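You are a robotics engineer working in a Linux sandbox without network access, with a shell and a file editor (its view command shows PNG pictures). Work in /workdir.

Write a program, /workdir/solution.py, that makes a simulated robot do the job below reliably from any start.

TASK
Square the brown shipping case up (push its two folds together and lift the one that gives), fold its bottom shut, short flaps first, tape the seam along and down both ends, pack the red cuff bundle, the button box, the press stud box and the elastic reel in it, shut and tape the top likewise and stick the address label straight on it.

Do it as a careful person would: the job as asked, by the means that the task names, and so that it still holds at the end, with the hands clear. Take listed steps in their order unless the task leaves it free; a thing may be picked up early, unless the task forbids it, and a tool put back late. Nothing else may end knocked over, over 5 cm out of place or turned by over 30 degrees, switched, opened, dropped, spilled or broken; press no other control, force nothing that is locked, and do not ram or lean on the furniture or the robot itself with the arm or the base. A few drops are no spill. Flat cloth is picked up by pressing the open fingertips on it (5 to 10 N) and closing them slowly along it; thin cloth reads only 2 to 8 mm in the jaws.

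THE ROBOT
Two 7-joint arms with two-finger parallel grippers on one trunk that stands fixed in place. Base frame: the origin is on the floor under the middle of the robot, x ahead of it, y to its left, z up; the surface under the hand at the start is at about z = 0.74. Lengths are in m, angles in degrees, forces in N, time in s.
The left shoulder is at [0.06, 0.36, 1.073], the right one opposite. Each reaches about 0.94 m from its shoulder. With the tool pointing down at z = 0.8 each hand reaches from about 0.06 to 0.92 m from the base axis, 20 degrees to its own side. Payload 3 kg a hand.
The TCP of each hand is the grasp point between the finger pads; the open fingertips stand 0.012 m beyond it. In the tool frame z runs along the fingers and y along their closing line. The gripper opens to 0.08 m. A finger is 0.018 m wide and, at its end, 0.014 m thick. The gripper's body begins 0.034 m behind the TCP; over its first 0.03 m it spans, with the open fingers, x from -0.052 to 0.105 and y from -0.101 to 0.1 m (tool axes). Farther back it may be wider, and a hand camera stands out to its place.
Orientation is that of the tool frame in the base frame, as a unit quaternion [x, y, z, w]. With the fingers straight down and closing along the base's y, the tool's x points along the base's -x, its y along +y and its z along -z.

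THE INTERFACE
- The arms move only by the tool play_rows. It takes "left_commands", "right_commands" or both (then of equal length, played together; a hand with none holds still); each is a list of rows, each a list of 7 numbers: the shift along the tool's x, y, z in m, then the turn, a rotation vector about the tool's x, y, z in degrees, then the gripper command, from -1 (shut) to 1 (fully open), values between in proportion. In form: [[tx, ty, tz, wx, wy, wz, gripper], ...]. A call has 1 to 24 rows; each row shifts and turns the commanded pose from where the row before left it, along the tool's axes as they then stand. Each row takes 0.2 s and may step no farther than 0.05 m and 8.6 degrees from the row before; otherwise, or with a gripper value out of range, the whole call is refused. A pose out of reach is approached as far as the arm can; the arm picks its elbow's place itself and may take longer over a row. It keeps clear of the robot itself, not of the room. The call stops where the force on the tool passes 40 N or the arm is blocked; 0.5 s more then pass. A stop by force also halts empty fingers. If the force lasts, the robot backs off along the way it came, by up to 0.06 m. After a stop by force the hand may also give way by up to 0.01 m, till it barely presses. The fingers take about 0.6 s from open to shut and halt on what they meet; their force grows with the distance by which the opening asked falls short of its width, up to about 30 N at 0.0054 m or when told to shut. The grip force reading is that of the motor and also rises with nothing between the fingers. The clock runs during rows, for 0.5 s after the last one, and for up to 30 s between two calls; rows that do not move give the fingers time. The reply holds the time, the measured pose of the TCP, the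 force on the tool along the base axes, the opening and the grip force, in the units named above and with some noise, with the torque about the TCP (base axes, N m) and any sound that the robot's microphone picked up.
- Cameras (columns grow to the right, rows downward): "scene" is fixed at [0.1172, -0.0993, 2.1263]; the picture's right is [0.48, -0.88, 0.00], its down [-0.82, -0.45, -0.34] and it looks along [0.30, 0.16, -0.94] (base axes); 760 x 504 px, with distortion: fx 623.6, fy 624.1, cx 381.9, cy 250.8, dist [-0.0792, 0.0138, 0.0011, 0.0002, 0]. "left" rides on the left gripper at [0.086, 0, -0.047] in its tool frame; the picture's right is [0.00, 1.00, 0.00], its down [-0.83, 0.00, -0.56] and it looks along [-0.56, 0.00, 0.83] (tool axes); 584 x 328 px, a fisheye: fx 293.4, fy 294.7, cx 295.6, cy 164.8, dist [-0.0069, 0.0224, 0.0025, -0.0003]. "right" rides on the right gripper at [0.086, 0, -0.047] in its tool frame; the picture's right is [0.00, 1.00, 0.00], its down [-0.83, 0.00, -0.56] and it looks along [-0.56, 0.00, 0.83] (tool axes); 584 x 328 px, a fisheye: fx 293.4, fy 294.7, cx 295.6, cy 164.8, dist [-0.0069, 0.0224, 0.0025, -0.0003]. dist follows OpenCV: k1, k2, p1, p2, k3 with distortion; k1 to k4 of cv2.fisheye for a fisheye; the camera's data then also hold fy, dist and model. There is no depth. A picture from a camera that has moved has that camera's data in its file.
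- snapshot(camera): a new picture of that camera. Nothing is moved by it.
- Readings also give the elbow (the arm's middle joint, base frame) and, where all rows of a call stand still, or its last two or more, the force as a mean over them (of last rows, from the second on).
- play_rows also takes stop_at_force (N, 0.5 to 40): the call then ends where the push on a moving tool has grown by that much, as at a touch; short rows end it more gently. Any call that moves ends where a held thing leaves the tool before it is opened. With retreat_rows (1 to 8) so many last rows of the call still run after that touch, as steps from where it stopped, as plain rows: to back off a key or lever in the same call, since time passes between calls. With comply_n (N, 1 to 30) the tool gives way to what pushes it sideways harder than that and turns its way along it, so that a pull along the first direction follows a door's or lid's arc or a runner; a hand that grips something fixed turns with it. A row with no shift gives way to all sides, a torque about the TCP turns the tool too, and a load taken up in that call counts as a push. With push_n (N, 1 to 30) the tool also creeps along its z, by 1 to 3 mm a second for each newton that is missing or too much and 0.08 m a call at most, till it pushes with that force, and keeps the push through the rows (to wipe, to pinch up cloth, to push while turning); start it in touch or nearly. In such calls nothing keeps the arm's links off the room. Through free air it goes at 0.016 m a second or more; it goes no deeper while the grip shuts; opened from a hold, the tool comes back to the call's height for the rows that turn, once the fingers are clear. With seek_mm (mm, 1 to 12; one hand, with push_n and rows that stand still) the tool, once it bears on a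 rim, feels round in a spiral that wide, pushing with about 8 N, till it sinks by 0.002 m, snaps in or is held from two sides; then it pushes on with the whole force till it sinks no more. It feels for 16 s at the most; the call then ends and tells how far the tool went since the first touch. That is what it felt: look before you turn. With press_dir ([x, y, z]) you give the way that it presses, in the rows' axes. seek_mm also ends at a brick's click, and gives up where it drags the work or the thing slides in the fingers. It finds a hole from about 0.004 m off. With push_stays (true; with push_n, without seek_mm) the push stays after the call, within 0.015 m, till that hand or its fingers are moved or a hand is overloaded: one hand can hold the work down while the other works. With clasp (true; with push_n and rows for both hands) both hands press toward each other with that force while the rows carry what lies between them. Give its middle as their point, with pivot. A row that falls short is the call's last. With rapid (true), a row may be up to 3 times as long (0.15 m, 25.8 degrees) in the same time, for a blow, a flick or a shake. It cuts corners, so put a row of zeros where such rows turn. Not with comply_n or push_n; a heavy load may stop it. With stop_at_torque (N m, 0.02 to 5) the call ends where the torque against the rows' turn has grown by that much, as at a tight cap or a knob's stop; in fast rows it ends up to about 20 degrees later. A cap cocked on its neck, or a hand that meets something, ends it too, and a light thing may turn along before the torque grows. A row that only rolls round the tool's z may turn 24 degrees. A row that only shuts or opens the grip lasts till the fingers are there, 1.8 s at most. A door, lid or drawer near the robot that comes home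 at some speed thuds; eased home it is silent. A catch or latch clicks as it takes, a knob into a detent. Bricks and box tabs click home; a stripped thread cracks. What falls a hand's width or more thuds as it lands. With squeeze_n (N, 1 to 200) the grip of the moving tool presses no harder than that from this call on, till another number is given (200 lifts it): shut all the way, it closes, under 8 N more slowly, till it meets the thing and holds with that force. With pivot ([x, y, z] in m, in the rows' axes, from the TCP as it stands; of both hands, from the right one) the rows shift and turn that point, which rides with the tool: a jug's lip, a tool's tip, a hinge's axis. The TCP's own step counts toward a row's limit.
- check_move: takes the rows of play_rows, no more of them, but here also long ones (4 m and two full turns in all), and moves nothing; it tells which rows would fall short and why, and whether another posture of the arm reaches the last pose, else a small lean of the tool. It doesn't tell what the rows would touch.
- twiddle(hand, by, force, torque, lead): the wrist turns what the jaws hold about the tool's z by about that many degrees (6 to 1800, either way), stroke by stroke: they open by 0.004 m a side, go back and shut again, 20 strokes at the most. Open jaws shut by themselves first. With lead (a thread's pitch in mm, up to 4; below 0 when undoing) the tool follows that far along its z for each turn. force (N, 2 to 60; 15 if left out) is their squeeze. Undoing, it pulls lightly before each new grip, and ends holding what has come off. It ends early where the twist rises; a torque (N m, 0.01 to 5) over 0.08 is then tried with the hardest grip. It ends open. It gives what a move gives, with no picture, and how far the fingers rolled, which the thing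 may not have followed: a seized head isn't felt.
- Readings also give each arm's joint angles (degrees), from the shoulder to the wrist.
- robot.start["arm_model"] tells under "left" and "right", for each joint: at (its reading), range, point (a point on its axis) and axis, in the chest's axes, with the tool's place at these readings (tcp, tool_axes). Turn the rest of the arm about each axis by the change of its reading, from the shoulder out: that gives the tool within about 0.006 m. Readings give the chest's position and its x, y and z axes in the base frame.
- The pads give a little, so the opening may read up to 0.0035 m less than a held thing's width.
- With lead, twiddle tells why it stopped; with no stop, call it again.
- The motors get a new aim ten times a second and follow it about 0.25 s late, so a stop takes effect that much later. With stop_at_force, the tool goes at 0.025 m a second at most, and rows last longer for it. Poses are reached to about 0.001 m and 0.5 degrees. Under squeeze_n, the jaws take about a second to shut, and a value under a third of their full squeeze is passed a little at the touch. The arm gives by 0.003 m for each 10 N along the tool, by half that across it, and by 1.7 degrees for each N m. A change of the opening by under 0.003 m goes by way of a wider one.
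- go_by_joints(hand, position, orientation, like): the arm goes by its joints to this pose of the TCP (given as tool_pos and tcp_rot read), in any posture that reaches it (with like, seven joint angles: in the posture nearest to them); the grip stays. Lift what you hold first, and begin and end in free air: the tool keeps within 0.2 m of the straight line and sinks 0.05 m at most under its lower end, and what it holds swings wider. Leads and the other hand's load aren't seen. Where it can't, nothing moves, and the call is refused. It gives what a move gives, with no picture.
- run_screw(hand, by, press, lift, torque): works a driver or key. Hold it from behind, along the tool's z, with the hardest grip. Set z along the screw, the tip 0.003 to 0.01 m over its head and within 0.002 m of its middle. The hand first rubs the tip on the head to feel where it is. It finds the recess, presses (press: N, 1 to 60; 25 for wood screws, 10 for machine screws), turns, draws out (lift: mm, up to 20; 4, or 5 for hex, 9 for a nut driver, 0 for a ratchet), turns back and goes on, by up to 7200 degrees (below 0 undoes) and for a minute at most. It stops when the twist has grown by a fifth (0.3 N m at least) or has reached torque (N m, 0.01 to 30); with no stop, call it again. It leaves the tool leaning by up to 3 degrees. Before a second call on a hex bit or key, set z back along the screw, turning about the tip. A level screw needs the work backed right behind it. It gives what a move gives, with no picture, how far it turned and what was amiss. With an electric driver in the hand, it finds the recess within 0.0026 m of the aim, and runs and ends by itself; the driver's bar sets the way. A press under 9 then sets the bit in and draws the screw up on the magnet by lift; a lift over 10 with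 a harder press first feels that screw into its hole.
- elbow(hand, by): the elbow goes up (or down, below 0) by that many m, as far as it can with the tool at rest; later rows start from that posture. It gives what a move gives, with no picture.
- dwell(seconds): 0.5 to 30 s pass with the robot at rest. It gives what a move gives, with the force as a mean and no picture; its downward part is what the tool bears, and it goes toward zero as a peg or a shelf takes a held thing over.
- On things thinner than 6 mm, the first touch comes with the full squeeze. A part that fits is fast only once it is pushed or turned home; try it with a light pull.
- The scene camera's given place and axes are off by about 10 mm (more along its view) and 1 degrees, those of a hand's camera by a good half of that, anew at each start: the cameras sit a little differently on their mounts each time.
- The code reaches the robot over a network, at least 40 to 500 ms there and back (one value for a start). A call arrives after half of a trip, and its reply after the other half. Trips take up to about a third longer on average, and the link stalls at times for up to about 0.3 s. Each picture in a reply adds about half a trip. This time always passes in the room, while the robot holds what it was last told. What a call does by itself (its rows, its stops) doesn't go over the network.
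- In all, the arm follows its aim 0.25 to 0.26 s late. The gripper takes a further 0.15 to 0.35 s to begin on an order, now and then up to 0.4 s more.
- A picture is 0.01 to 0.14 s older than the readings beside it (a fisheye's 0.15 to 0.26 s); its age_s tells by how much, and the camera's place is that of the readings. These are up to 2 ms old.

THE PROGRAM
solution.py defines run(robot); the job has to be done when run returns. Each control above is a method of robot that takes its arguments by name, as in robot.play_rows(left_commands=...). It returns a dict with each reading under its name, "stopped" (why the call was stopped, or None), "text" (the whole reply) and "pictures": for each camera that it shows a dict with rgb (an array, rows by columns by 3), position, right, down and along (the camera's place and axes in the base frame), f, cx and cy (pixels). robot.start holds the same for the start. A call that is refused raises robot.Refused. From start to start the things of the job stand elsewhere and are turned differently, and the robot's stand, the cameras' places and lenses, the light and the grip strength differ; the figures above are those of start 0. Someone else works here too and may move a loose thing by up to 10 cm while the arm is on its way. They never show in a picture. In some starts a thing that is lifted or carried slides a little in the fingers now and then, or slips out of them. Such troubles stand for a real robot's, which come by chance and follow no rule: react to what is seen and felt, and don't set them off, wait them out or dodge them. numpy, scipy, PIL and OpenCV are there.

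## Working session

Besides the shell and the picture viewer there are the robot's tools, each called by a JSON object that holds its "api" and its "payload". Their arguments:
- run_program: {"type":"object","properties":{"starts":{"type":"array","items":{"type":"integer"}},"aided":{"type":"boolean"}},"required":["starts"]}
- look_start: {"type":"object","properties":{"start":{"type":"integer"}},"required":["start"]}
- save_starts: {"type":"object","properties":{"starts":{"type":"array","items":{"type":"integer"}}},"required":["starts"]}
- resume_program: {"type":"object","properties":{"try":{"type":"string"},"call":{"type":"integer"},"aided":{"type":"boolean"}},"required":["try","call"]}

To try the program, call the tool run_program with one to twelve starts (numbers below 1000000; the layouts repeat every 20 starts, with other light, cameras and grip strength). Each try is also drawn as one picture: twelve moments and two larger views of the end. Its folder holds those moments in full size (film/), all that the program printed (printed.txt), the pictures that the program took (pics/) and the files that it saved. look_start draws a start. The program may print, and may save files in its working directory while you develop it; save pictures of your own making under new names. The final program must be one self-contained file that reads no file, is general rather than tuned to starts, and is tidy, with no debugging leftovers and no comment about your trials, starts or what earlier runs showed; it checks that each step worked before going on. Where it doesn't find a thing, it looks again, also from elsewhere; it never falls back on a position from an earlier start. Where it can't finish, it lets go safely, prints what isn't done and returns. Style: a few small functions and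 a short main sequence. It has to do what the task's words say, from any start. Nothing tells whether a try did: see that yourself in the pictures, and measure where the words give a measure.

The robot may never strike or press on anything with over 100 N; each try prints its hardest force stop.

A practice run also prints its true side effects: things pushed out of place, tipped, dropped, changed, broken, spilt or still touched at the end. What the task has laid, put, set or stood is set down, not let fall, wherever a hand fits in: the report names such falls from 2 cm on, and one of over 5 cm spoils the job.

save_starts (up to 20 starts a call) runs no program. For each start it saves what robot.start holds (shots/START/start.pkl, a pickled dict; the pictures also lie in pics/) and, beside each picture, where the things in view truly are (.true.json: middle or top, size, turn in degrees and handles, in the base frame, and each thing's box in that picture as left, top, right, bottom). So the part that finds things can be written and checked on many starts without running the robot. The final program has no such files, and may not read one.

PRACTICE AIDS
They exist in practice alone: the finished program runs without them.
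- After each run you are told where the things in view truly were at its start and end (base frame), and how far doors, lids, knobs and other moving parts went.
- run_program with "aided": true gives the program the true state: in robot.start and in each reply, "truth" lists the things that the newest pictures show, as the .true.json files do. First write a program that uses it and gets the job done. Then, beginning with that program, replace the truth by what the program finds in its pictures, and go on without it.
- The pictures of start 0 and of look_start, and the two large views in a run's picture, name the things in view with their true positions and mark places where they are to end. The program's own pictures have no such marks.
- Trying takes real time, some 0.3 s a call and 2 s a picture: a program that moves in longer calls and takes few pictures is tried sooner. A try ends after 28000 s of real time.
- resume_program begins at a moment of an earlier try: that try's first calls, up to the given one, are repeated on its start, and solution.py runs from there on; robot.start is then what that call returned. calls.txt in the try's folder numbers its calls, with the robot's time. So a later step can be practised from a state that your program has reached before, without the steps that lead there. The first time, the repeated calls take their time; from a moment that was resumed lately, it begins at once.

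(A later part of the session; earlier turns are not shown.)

```bash
cd /workdir && ls && wc -l src/*.py
```

```text
aik.py
an.py
dev
ed.py
jo
k1.py
k2.py
k3.py
k4.py
k5.py
k6.py
lay.py
layouts.pkl
lg
mk
mock
mock_a.txt
mock_b.txt
mont.py
pic.py
pics
runs
shots
show
solution.py
src
src_048
src_050
src_053
src_054
start0
t_c2.py
t_c3.py
t_c73.py
t_cal.py
t_case.py
t_col.py
t_e2.py
t_edge.py
t_ends.py
t_find.py
t_gun.py
t_l1.py
t_l2.py
t_lay.py
t_meet.py
t_mock.py
t_p2.py
t_p3.py
t_plan.py
t_q6.py
t_reach.py
t_reel.py
t_ref.py
t_rolls.py
t_see.py
t_still.py
t_tail.py
tr.py
v
   93 src/a_geo.py
  278 src/b_see.py
  209 src/c_arms.py
  227 src/d_ways.py
   85 src/e_plan.py
  224 src/f_bench.py
  568 src/g_job.py
  124 src/z_dev.py
 1808 total
```

```bash
cd /workdir && cat src/g_job.py
```

```text
# ---------------------------------------------------------------- squaring up

RIM = np.mgrid[-.11:.261:.037, -.125:.126:.05, .01:.02:.02].reshape(3, -1).T


def opening(flat):
    return joined(at_folds(flat, 0, -.012, .1), at_folds(flat, 0, -.012), at_folds(flat, 52, 0))


def flat_spot(bench, effort, moves):
    """Where the flat case should lie for moves(frame); it stays where it is if that will do."""
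    flat = bench.place[FLAT]

    def option(frame):
        distance, angle = apart(frame, flat)
        if put(frame, brick((-.11, .11), (-.05, .05), (0,)))[:, 0].min() > bench.edge:
            return frame, effort * ((distance + angle > 1e-3) + 5 * distance + angle / 50), moves(frame), put(frame, RIM)
    frames = [spot(flat[0, 3] + dx, flat[1, 3] + dy, yaw) for dx in np.arange(-6, 7) * .02 for dy in np.arange(-10, 11) * .02
              for yaw in (yaw_of(flat), -105, -90, -75)]
    return best_spot(frames, option, (.02, .02, 15), bench.obstacles())


def slide_clear(bench):
    """Drags the flat case to where the hands can get at its folds."""
    arms, press = bench.arms, shift(.075, 0, .022) @ leaning(0)
    for _ in range(3):
        goal = flat_spot(bench, 5, lambda frame: [opening(frame)])
        if np.allclose(goal, bench.place[FLAT], atol=.004):
            return
        arms.open('right', .08)
        arms.park('left')
        arms.swing({'right': [bench.place[FLAT] @ press, goal @ press]})
        arms.go('right', lifted(bench.place[FLAT] @ press, .12))
        flat = bench.confirm(FLAT, 'right')
        arms.go('right', lifted(flat @ press, .02))
        check(arms.go('right', lifted(flat @ press, -.008), stop_at_force=3), 'the flat case is not there')
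        arms.go('right', *[arms.aim['right']] * 5, goal @ inv(flat) @ arms.aim['right'], step=.009, swivel=2, push_n=8)
        arms.trust('right')
        arms.by('right', .2 * UP)
        bench.place[FLAT] = refit(arms.look('right'), FLAT, goal)[0]


def look_at_folds(bench, skew):
    """Measures the lying case, and how far its walls have opened."""
    x, tint = fit(bench.arms.look(*HANDS), card, lambda x: case_solids(lying(spot(*x[:3]), x[3]), INVERTED, x[3], 0, 0),
                  vec(*planar(bench.place[FLAT]), skew), (.004, .004, 2, 4))
    check(tint > .4, 'I cannot make out the case')
    bench.place[FLAT], bench.skew = spot(*x[:3]), x[3]


def open_case(bench):
    """Pushes the two folds together and lifts the right one; between the hands the case is slid to a handy spot."""
    arms = bench.arms
    slide_clear(bench)
    goal = flat_spot(bench, 1.5, lambda frame: [at_folds(frame, 42, 0), {'right': entering(frame, 20)}])
    arms.grip = dict.fromkeys(HANDS, -1.)
    arms.swing(joined(opening(bench.place[FLAT]), at_folds(goal, 52, 0)))
    arms.move(at_folds(bench.place[FLAT], 0, -.012, .14))
    flat = bench.confirm(FLAT, *HANDS)
    arms.move(at_folds(flat, 2, -.012, .03))
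    check(not arms.move(at_folds(flat, 2, -.012), stop_at_force=8), 'a fingertip came down on something')
    arms.go('left', *at_folds(flat, 2, 0)['left'], step=.004)
    check(arms.go('right', *at_folds(flat, 2, .02)['right'], step=.003, stop_at_force=4), 'the folds are not where I saw them')
    slack = (inv(flat) @ arms.aim['right'])[0, 3] - (inv(flat) @ at_folds(flat, 2, 0)['right'][0])[0, 3]

    def work(frames, steps, **options):
        arms.move(joined(*[at_folds(frame, angle, squeeze, 0, slack) for frame in frames for angle, squeeze in steps]), **options)
    work([flat], [(2, .011)], step=.003)
    work([flat], [(7, .011), (12, .009), (22, .004)], step=.006, still=3)
    if (arms.force('right') - arms.force('left')) @ flat[:3, 0] > 2 * 14:
        work([flat], [(12, .004), (2, .002), (2, -.012)], step=.006)
        raise Trouble('the fold did not give')
    work([flat], [(32, .002), (42, .001)], step=.006)
    work(blend(flat, goal, count(flat, goal, .007, 1.5)), [(42, .001)], step=.015)
    bench.place[FLAT] = goal
    work([goal], [(52, .0005)], step=.006)
    arms.wait(6)
    work([goal], [(42, 0), (32, 0), (22, -.001), (17, -.012)], step=.006)
    arms.move(at_folds(goal, 17, -.02, .17))
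    look_at_folds(bench, 20)
    check(bench.skew > 11, 'the case did not open')


def stand_case(bench):
    """Takes the opened case by a bottom flap and stands it up, bottom upward; the hand keeps holding it."""
    arms, flat, skew = bench.arms, bench.place[FLAT], bench.skew
    swept = 1.06 * skeleton([case_solids(sheared(np.eye(4), a), INVERTED, a, 0, 0)[0] for a in np.linspace(skew, OVERBENT, 13)])

    def moves(square):
        holds = [sheared(square, a) @ pinching(INVERTED, a, -.04) for a in np.linspace(skew, OVERBENT, 4)]
        pushes = squaring_way(square, skew)
        return [{'right': entering(flat, skew)[:2] + rolling(flat, skew, sheared(square, skew))[::3] + holds},
                {'left': pushes[:3] + pushes[7::3]}]
    bench.case = flat
    goal = sheared(bench.spot_for(moves, (-105, -90, -75, -60), swept), skew)
    entry, way = entering(flat, skew), rolling(flat, skew, goal)
    arms.open('right', .05)
    arms.park('left')
    arms.swing({'right': entry + way})
    arms.go('right', *entry[:2], step=.03)
    arms.go('right', *entry[2:], step=.01)
    check(.0015 < arms.jaws('right', 0) < .012, 'the fingers missed the flap')
    arms.go('right', *way[1:], step=.015, swivel=4)
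    check(arms.gap('right') > .0015, 'the case slipped from the fingers')
    check(arms.by('right', -.03 * UP, step=.004, stop_at_force=5), 'the case did not come to stand')
    arms.by('right', -.002 * UP)
    bench.case = goal
    bench.done_with(FLAT)


def raise_case(bench):
    """Opens the flat case, unless an earlier attempt has left it open, and stands it up."""
    if bench.skew > 11:
        bench.arms.swing(at_folds(bench.place[FLAT], 17, -.02, .17))
        look_at_folds(bench, bench.skew)
    if bench.skew <= 11:
        open_case(bench)
    stand_case(bench)


def square_case(bench):
    """Bends the walls' creases well past square, since card springs back."""
    arms, square, skew = bench.arms, bench.case @ inv(sheared(np.eye(4), bench.skew)), bench.skew
    if arms.gap('right') > .012 or arms.aim['right'][2, 3] > HIGH - .05:
        arms.park('left')
        bench.pinch('right', bench.case @ pinching(INVERTED, skew, -.04), [])
    hold, way = arms.aim['right'], squaring_way(square, skew)

    def holding_at(angles):
        return [shift(.075 * (cosd(a) - cosd(skew)) * square[:3, 0]) @ hold for a in angles]
    arms.open('left', 0)
    arms.swing({'left': way})
    arms.go('left', *way[:3], step=.025)
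    bench.case, bench.skew = square, 75
    arms.move({'left': way[3:], 'right': holding_at(np.linspace(skew, OVERBENT, 14))}, step=.007)
    arms.wait(5)
    arms.move({'left': [squaring(square, a) for a in (120, 100, 90)], 'right': holding_at((120, 100, 90))}, step=.008)
    arms.go('left', squaring(square, 90, .03), step=.01)
    arms.by('left', -.03 * square[:3, 0] + .15 * UP)
    arms.by('right', .012 * UP, step=.004, still=5)
    arms.by('right', -.03 * UP, step=.004, stop_at_force=3)
    bench.skew = 92
    bench.unpinch('right')
    bench.find_case()
    check(abs(bench.skew - 90) < 15, 'the case is not square')


# ---------------------------------------------------------------- flaps

FOLDS = {SHORT: (145, 83, 30), LONG: (92, 45, 15)}


def make_room_for_flaps(bench):
    top = bench.top
    parts = [(pair, sparse(way)) for pair in (LONG, SHORT)
             for way in (fold_way(top, pair, -82 if top == UPRIGHT else -68, *FOLDS[pair][:2]), spread_way(top, pair, 0, -115))]

    def moves(frame):
        stow = [{'left': [lifted(frame @ stowing(item), .17), frame @ stowing(item)]} for item in ITEMS if top == UPRIGHT]
        return [joined(viewing(frame, pair, top), paired(frame, pair, way)) for pair, way in parts] + stow
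    bench.settle(moves, range(-90, 90, 15), case_solids(np.eye(4), top, 90, -110, -115))


def hold_flaps(arms, seconds):
    """Bent flaps are held for a while, so that their creases set."""
    arms.wait(seconds)
    check(min(np.linalg.norm(arms.force(hand)) for hand in HANDS) > 1.8, 'a flap slipped from under the fingers')


def spread(bench, pair, angle, seconds):
    """Bends two opposite flaps outward."""
    arms, top = bench.arms, bench.top
    arms.grip = dict.fromkeys(HANDS, -1.)
    bench.find_case(pair, lambda frame: paired(frame, pair, sparse(spread_way(top, pair, 0, angle))))
    over, down, out, back = (paired(bench.case, pair, part) for part in spread_way(top, pair, bench.flaps[pair], angle))
    arms.move(over, step=.035)
    arms.move(down, step=.015)
    arms.move(out, step=.008)
    bench.flaps[pair] = .56 * angle
    hold_flaps(arms, seconds)
    arms.move(back, step=.015)


def fold(bench, pair):
    """Folds two opposite flaps in. The short ones go well past level; the long ones creep past their edges."""
    arms, top, (last, rest, seconds) = bench.arms, bench.top, FOLDS[pair]

    def way():
        return fold_way(top, pair, min(bench.flaps[pair] - 10, -12), last, rest)
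    arms.grip = dict.fromkeys(HANDS, -1. if pair == SHORT else 1.)
    bench.find_case(pair, lambda frame: paired(frame, pair, sparse(way())))
    check(pair == SHORT or bench.flaps[SHORT] > 77, 'the short flaps have sprung back')
    down, up, tipping, inward, back = (paired(bench.case, pair, part) for part in way())
    arms.move(down, step=.025)
    arms.move(up, step=.007)
    bench.flaps[pair] = -15
    arms.move(tipping, step=.005 if pair == SHORT else .0007)
    arms.move(inward, step=.005)
    bench.flaps[pair] = rest
    hold_flaps(arms, seconds)
    arms.move(back, step=.01)


def fold_shut(bench):
    """Short flaps first; the long ones are spread to let the hands in."""
    if bench.flaps[LONG] > -45:
        make_room_for_flaps(bench)
        spread(bench, LONG, -105, 1)
    fold(bench, SHORT)
    fold(bench, LONG)


def open_top(bench):
    make_room_for_flaps(bench)
    spread(bench, LONG, -118, 15)
    spread(bench, SHORT, -112, 2)
    bench.find_case()
    check(max(bench.flaps.values()) < -50, 'the flaps are in the way')


def turn_over(bench):
    """Rolls the case end over end between the hands."""
    arms = bench.arms

    def way(frame):
        return joined(flipping(frame, [0], .088, .03), flipping(frame, range(0, 181, 30), .18, 0), flipping(frame, [180], .09, .03))
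    bench.settle(lambda frame: [joined(viewing(frame, LONG, INVERTED), way(frame))], range(-45, 46, 15), bench.outline())
    bench.find_case(LONG, way)
    case = bench.case
    bench.clasp(flipping(case, [0], .2, .03), flipping(case, [0], .088, .018), flipping(case, [0], .088, -.0055))
    arms.move(joined(flipping(case, range(0, 181, 10), .18, -.0055), flipping(case, [180], .105, -.0055)), step=.015, swivel=5)
    arms.move(flipping(case, [180], .0905, -.0055), step=.003)
    bench.top, bench.flaps = UPRIGHT, {SHORT: 0, LONG: 0}
    arms.move(flipping(case, [180], .0905, .02), step=.005)
    arms.move(flipping(case, [180], .3, .06))
    bench.find_case()


# ---------------------------------------------------------------- taping

def gun_handle(bench):
    return bench.place[GUN] @ GUN_ROLLER @ gun_grip()


def take_gun(bench, later):
    """Grips the gun's handle with the palm resting on it, and lifts it."""
    arms = bench.arms
    arms.park('left')
    arms.open('right', .052)
    arms.swing({'right': [gun_handle(bench), *later]})
    for height in (.2, .08):
        arms.go('right', lifted(gun_handle(bench), height))
        bench.confirm(GUN, 'right')
    grip = gun_handle(bench)
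    bench.forget(GUN)
    check(not arms.go('right', lifted(grip, .012), step=.005, stop_at_force=8), 'the fingers came down on something')
    arms.go('right', lifted(grip, .004), step=.005)
    check(abs(arms.shut('right') - .022) < .003, 'the fingers missed the handle of the tape gun')
    bench.gun_home = grip if bench.gun_home is None else bench.gun_home
    arms.jaws('right', .026)
    arms.go('right', grip, step=.002)
    arms.shut('right')
    arms.by('right', .03 * UP, step=.005)
    arms.go('right', lifted(grip, bench.top + .27), step=.03)
    check(arms.gap('right') > .015, 'the tape gun slipped from the fingers')


def put_gun_back(bench):
    arms, high = bench.arms, lifted(bench.gun_home, bench.top + .27)
    arms.rise('left')
    check(arms.gap('right') > .015, 'the tape gun slipped from the fingers')
    arms.by('right', max(0, high[2, 3] - arms.aim['right'][2, 3]) * UP, step=.03)
    arms.go('right', high, lifted(bench.gun_home, .04), step=.035, swivel=6)
    arms.go('right', lifted(bench.gun_home, -.006), step=.004, stop_at_force=3)
    arms.jaws('right', .052)
    arms.by('right', .12 * UP)
    bench.place[GUN] = bench.gun_home @ inv(GUN_ROLLER @ gun_grip())
    bench.confirm(GUN, 'right')


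def tape(bench):
    """Fetches the gun, tapes the seam along and down both ends, and puts the gun back where it lay."""
    if bench.taped != bench.top:
        tape_seam(bench)
    elif not np.allclose(gun_handle(bench), bench.gun_home, atol=.015):
        take_gun(bench, [bench.gun_home])
        put_gun_back(bench)
    bench.gun_home = None


def tape_seam(bench):
    arms, top = bench.arms, bench.top

    def carry(frame):
        high = lifted(gun_handle(bench), top + .27)
        return [high, *[frame @ T @ gun_grip() for T in taping(top)], high]

    def moves(frame):
        (ahead, rim), way = (frame @ T for T in holding(top)), carry(frame)
        return [{'right': way}, {'left': [ahead, ahead, rim, rim, rim], 'right': way[2:7]}]
    bench.settle(moves, range(-195, -89, 15), bench.outline(), GUN)
    bench.find_case()
    check(bench.flaps[LONG] > 25, 'the long flaps have sprung back')
    way = carry(bench.case)
    take_gun(bench, way)
    try:
        arms.go('right', *way[1:3], step=.03, swivel=5)
        run = Taping(bench)
        run.first_end()
        run.seam()
        bench.flaps = {SHORT: 90, LONG: 90}
        run.last_end()
        bench.taped = top
    finally:
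        put_gun_back(bench)


class Taping:
    """The gun's run over the case, while the left hand holds that down. Tape is heard ripping off the roll wherever
    the roller presses it on. The roller would hook on the case's edges, so it passes them in the air."""

    def __init__(self, bench):
        self.arms, self.case, self.top, self.again = bench.arms, bench.case, bench.top, bench.flaps[LONG] == 90
        self.ahead, self.rim = (self.case @ T for T in holding(self.top))

    def grip(self, *place, twist=0):
        return self.case @ gun_on(self.top, *place) @ gun_grip(twist)

    def roll(self, *places, twist=0, step=.005):
        """Takes the gun through these places; gives what was heard."""
        self.arms.heard = []
        self.arms.go('right', *[self.grip(*place, twist=twist) for place in places], step=step, swivel=2.5)
        return self.arms.heard

    def land(self, place, direction, force):
        """Presses the roller on; gives how far off the surface it then ought to be."""
        went, felt = self.arms.press('right', self.grip(*place, .001), direction, force, .018)
        check(felt > 2, 'the roller did not meet the case')
        return .001 - went

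    def hold(self, pose):
        self.arms.go('left', lifted(pose, .06 if pose is self.ahead else .015))
        check(self.arms.press('left', lifted(pose, -.003 * (pose is self.ahead)), -UP, 20, .012)[1] > 10, 'the case is not under my hand')

    def first_end(self):
        """The hand twists the handle in its jaws, which press the roller on like a spring."""
        self.arms.open('left', .08)
        self.arms.swing({'left': [self.ahead, self.rim]})
        self.hold(self.ahead)
        low, twists = (0, FIRST_LEAN, -TAIL, -.002), (0, 1.5, 3, 5, 8, 12, 17, 22, 27)
        twist = next((t for t in twists if 'rip' in self.roll(low, twist=t) or self.again and t > 5), None)
        check(twist is not None, 'the tape did not start')
        self.roll(low, twist=twist + 1)
        self.roll((0, FIRST_LEAN, -.01, -.002), twist=twist + 4)
        self.roll((0, FIRST_LEAN, -.01, .004))

    def change_hold(self):
        arms, aside = self.arms, shift(.03 * self.case[:3, 0] - .1 * self.case[:3, 1] + .05 * UP)
        arms.by('left', .03 * UP, step=.008)
        try:
            arms.go('left', aside @ self.ahead, lifted(self.rim, .06))
        except OutOfReach:
            arms.park('left')
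            arms.swing({'left': [aside @ self.rim, self.rim]})
            arms.go('left', aside @ self.rim)
        self.hold(self.rim)

    def seam(self):
        self.roll(*[(slope, TOP_LEAN, 0, .007) for slope in (20, 55)], (90, TOP_LEAN, -.1, .006), step=.008)
        off = self.land((90, TOP_LEAN, -.1), -UP, 8)
        heard = self.roll((90, TOP_LEAN, -.04, off))
        self.change_hold()
        heard = heard + self.roll((90, TOP_LEAN, .102, off))
        self.roll((90, TOP_LEAN, .104, off + .009))
        check(heard.count('rip') > 4 or self.again, 'the tape did not run along the seam')

    def last_end(self):
        """Rolls down the wall, then tips the gun and presses till its blade cuts the tape."""
        self.roll(*[(slope, np.interp(slope, [95, 180], [20, LAST_LEAN]), 0, .008) for slope in (95, 115, 135, 160, 180)],
                  (180, LAST_LEAN, .015, .007), step=.009)
        self.arms.heard = []
        off = self.land((180, LAST_LEAN, .015), -self.case[:3, 0], 5.5)
        heard = self.arms.heard
        for depth in np.arange(TAIL + .004, min(.067, self.top - .049), .006):
            heard = heard + self.roll((180, LAST_LEAN, depth, off))
            if 'snap' in heard:
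                break
        self.roll((180, 50, depth, off + .001), step=.009)
        for k in range(4):
            if 'snap' in self.roll((180, CUT_LEAN + 1 - .8 * k, depth, off - .003 * k), step=.006):
                break
        self.roll((180, CUT_LEAN, TAIL, .025), step=.009)
        self.arms.go('right', self.case @ taping(self.top)[-1] @ gun_grip(), step=.03, swivel=5)
        check(heard.count('rip') > 1 or self.again, 'the tape did not go down the end')


# ---------------------------------------------------------------- packing and labelling

def pick(bench, item):
    """Takes the item up in the left hand; gives the pose where it was gripped."""
    arms, width = bench.arms, ITEMS[item][0]

    def grip(yaw):
        return bench.place[item] @ turn(UP, yaw) @ picking(item)
    others = [put(bench.place[thing], solid) for thing, solid in BULK if thing in bench.place and thing not in (item, TRAY)]
    yaw = best([(yaw, 0, [{'left': [grip(yaw), lifted(grip(yaw), .06)]}], NOTHING) for yaw in range(0, 360, 30 if item is REEL else 180)],
               [ConvexHull(solid).equations for solid in others + bench.outline(bench.case)])[0]
    check(yaw is not None, f'I cannot reach the {item.name}')
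    arms.park('right')
    arms.open('left', width + .016)
    arms.swing({'left': [grip(yaw)]})
    arms.go('left', lifted(grip(yaw), .08))
    bench.confirm(item, 'left')
    hold = grip(yaw)
    arms.go('left', lifted(hold, .035), step=.02)
    bench.forget(item)
    check(not arms.go('left', hold, step=.006, stop_at_force=5), 'the fingers came down on something')
    check(.03 < arms.jaws('left', 0) < width + .012, f'the fingers missed the {item.name}')
    arms.go('left', lifted(hold, .2), step=.025)
    return hold


def lower(arms, pose):
    """Brings the item in the left hand down till it touches; true if that is at the pose."""
    arms.go('left', lifted(pose, .09), step=.035)
    arms.go('left', lifted(pose, -.008), step=.005, stop_at_force=3)
    return arms.aim['left'][2, 3] < pose[2, 3] + .02


def release(arms):
    arms.jaws('left', arms.gap('left') + .007)
    arms.by('left', .17 * UP, step=.025)


def pack(bench, item):
    """Sets an item on the floor of the case; one that does not get down there goes back to the tray."""
    arms, drop = bench.arms, bench.case @ stowing(item)
    if item in bench.place and (abs(put(inv(bench.case), bench.place[item][:3, 3])[:2]) < (HALF[SHORT], HALF[LONG])).all():
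        bench.done_with(item)
    if item not in bench.sought:
        return
    hold = pick(bench, item)
    try:
        arms.swing({'left': [lifted(drop, .17), drop]})
        check(arms.gap('left') > .03, f'the {item.name} slipped from the fingers')
        bench.done_with(item)
        check(lower(arms, drop), f'the {item.name} did not go in')
        bench.packed[item] = drop
    except Trouble:
        if arms.gap('left') > .03:
            bench.sought = list(dict.fromkeys([*bench.sought, item]))
            arms.swing({'left': [hold]})
            lower(arms, hold)
            release(arms)
        raise
    release(arms)


def label(bench):
    """The right hand lays the label on one top flap; the left presses it on while the right lets go."""
    arms = bench.arms

    def target(frame):
        return frame @ shift(0, .037, UPRIGHT)

    def moves(frame):
        over, touch, down, *dabs = (target(frame) @ T for T in laying() + dabbing(0))
        return [{'right': [over, touch, down]}, {'left': dabs}, {'right': [down], 'left': dabs[:1]}]
    if LABEL in bench.sought:
        bench.settle(moves, range(15, 136, 15), bench.outline(), LABEL)
        bench.find_case()
        arms.park('left')
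        lay_label(arms, lifted(target(bench.case), .02), .03)  # with an empty hand, to be sure of its reach
        peel_label(bench)
    if arms.grip['right'] == -1:
        lay_label(arms, target(bench.case), .006)
    press_label(arms, target(bench.case))
    inspect_label(bench, target(bench.case))


def peel_label(bench):
    arms = bench.arms
    arms.open('right', .038)
    arms.swing({'right': [bench.place[LABEL] @ T for T in peeling()]})
    arms.go('right', bench.place[LABEL] @ peeling()[0], step=.03)
    feeder = bench.confirm(LABEL, 'right')
    _, before, under, bent, off, high = (feeder @ T for T in peeling())
    arms.go('right', before, step=.02)
    arms.go('right', under, step=.008)
    arms.go('right', bent, step=.003, still=2)
    arms.shut('right')
    arms.go('right', off, step=.003)
    arms.go('right', high, step=.015)
    check(refit(arms.look('right'), LABEL, feeder)[1] < LABEL.least, 'the address label stayed on its feeder')
    bench.done_with(LABEL)


def lay_label(arms, place, step):
    over, *lay = (place @ T for T in laying())
    arms.swing({'right': [over, *lay]})
    arms.go('right', over, step=.025)
    arms.go('right', *lay, step=step, swivel=500 * min(step, .015))


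def press_label(arms, place):
    arms.open('left', .03)
    arms.swing({'left': [place @ T for T in dabbing(0)]})
    for over, touch in zip(dabbing(.045), dabbing(.001)):
        arms.go('left', place @ over, step=.03)
        check(arms.press('left', place @ touch, -UP, 9, .012)[1] > 4, 'the case is not under my hand')
        if arms.aim['right'][2, 3] < place[2, 3] + .05:
            arms.jaws('right', .008)
            arms.by('right', -.04 * place[:3, 0], step=.003)
            arms.park('right')
        arms.go('left', place @ over, step=.012)


def inspect_label(bench, place):
    bench.arms.swing(viewing(shift(bench.case[:3, 3]), LONG, UPRIGHT))
    x, tint = fit(bench.arms.look(*HANDS), white, lambda x: [put(lifted(spot(*x), UPRIGHT - LABEL.height), LABEL.solids[0])],
                  planar(place), (.004, .004, 4))
    check(tint > .1 and apart(spot(*x), place)[1] < 8, 'the address label does not lie straight on the case')


# ---------------------------------------------------------------- the job

STEPS = [('open the case and stand it up', raise_case), ('square the case', square_case),
         ('fold the bottom shut', fold_shut), ('tape the bottom', tape), ('turn the case over', turn_over), ('open the top', open_top),
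         *[('pack the ' + item.name, pack, item) for item in ITEMS],
         ('fold the top shut', fold_shut), ('tape the top', tape), ('stick the address label on', label)]


def recover(bench):
    """Frees the hands and looks afresh at the case."""
    bench.let_go()
    if FLAT in bench.sought:
        bench.forget(FLAT)
    else:
        bench.find_case()
    bench.arms.park(*HANDS)


def attempt(bench, name, step, *arguments):
    """Tries a step up to five times, elsewhere on the table if an arm fell short; true if it worked."""
    bench.shunned = []
    for again in range(5):
        try:
            if again:
                recover(bench)
            bench.survey()
            step(bench, *arguments)
            return True
        except Exception as trouble:
            print(f'Trying to {name}: {trouble}')
            if isinstance(trouble, OutOfReach) and FLAT not in bench.sought:
                bench.shunned.append(bench.case)
    return False


def run(robot):
    bench = Bench(Arms(robot))
    left = list(itertools.dropwhile(lambda step: attempt(bench, *step), STEPS))
    with contextlib.suppress(Trouble, robot.Refused):
        bench.let_go()
        bench.arms.park(*HANDS)
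    print('Not done: ' + ', '.join(name for name, *_ in left) if left else 'The case is packed, taped and labelled.')
```

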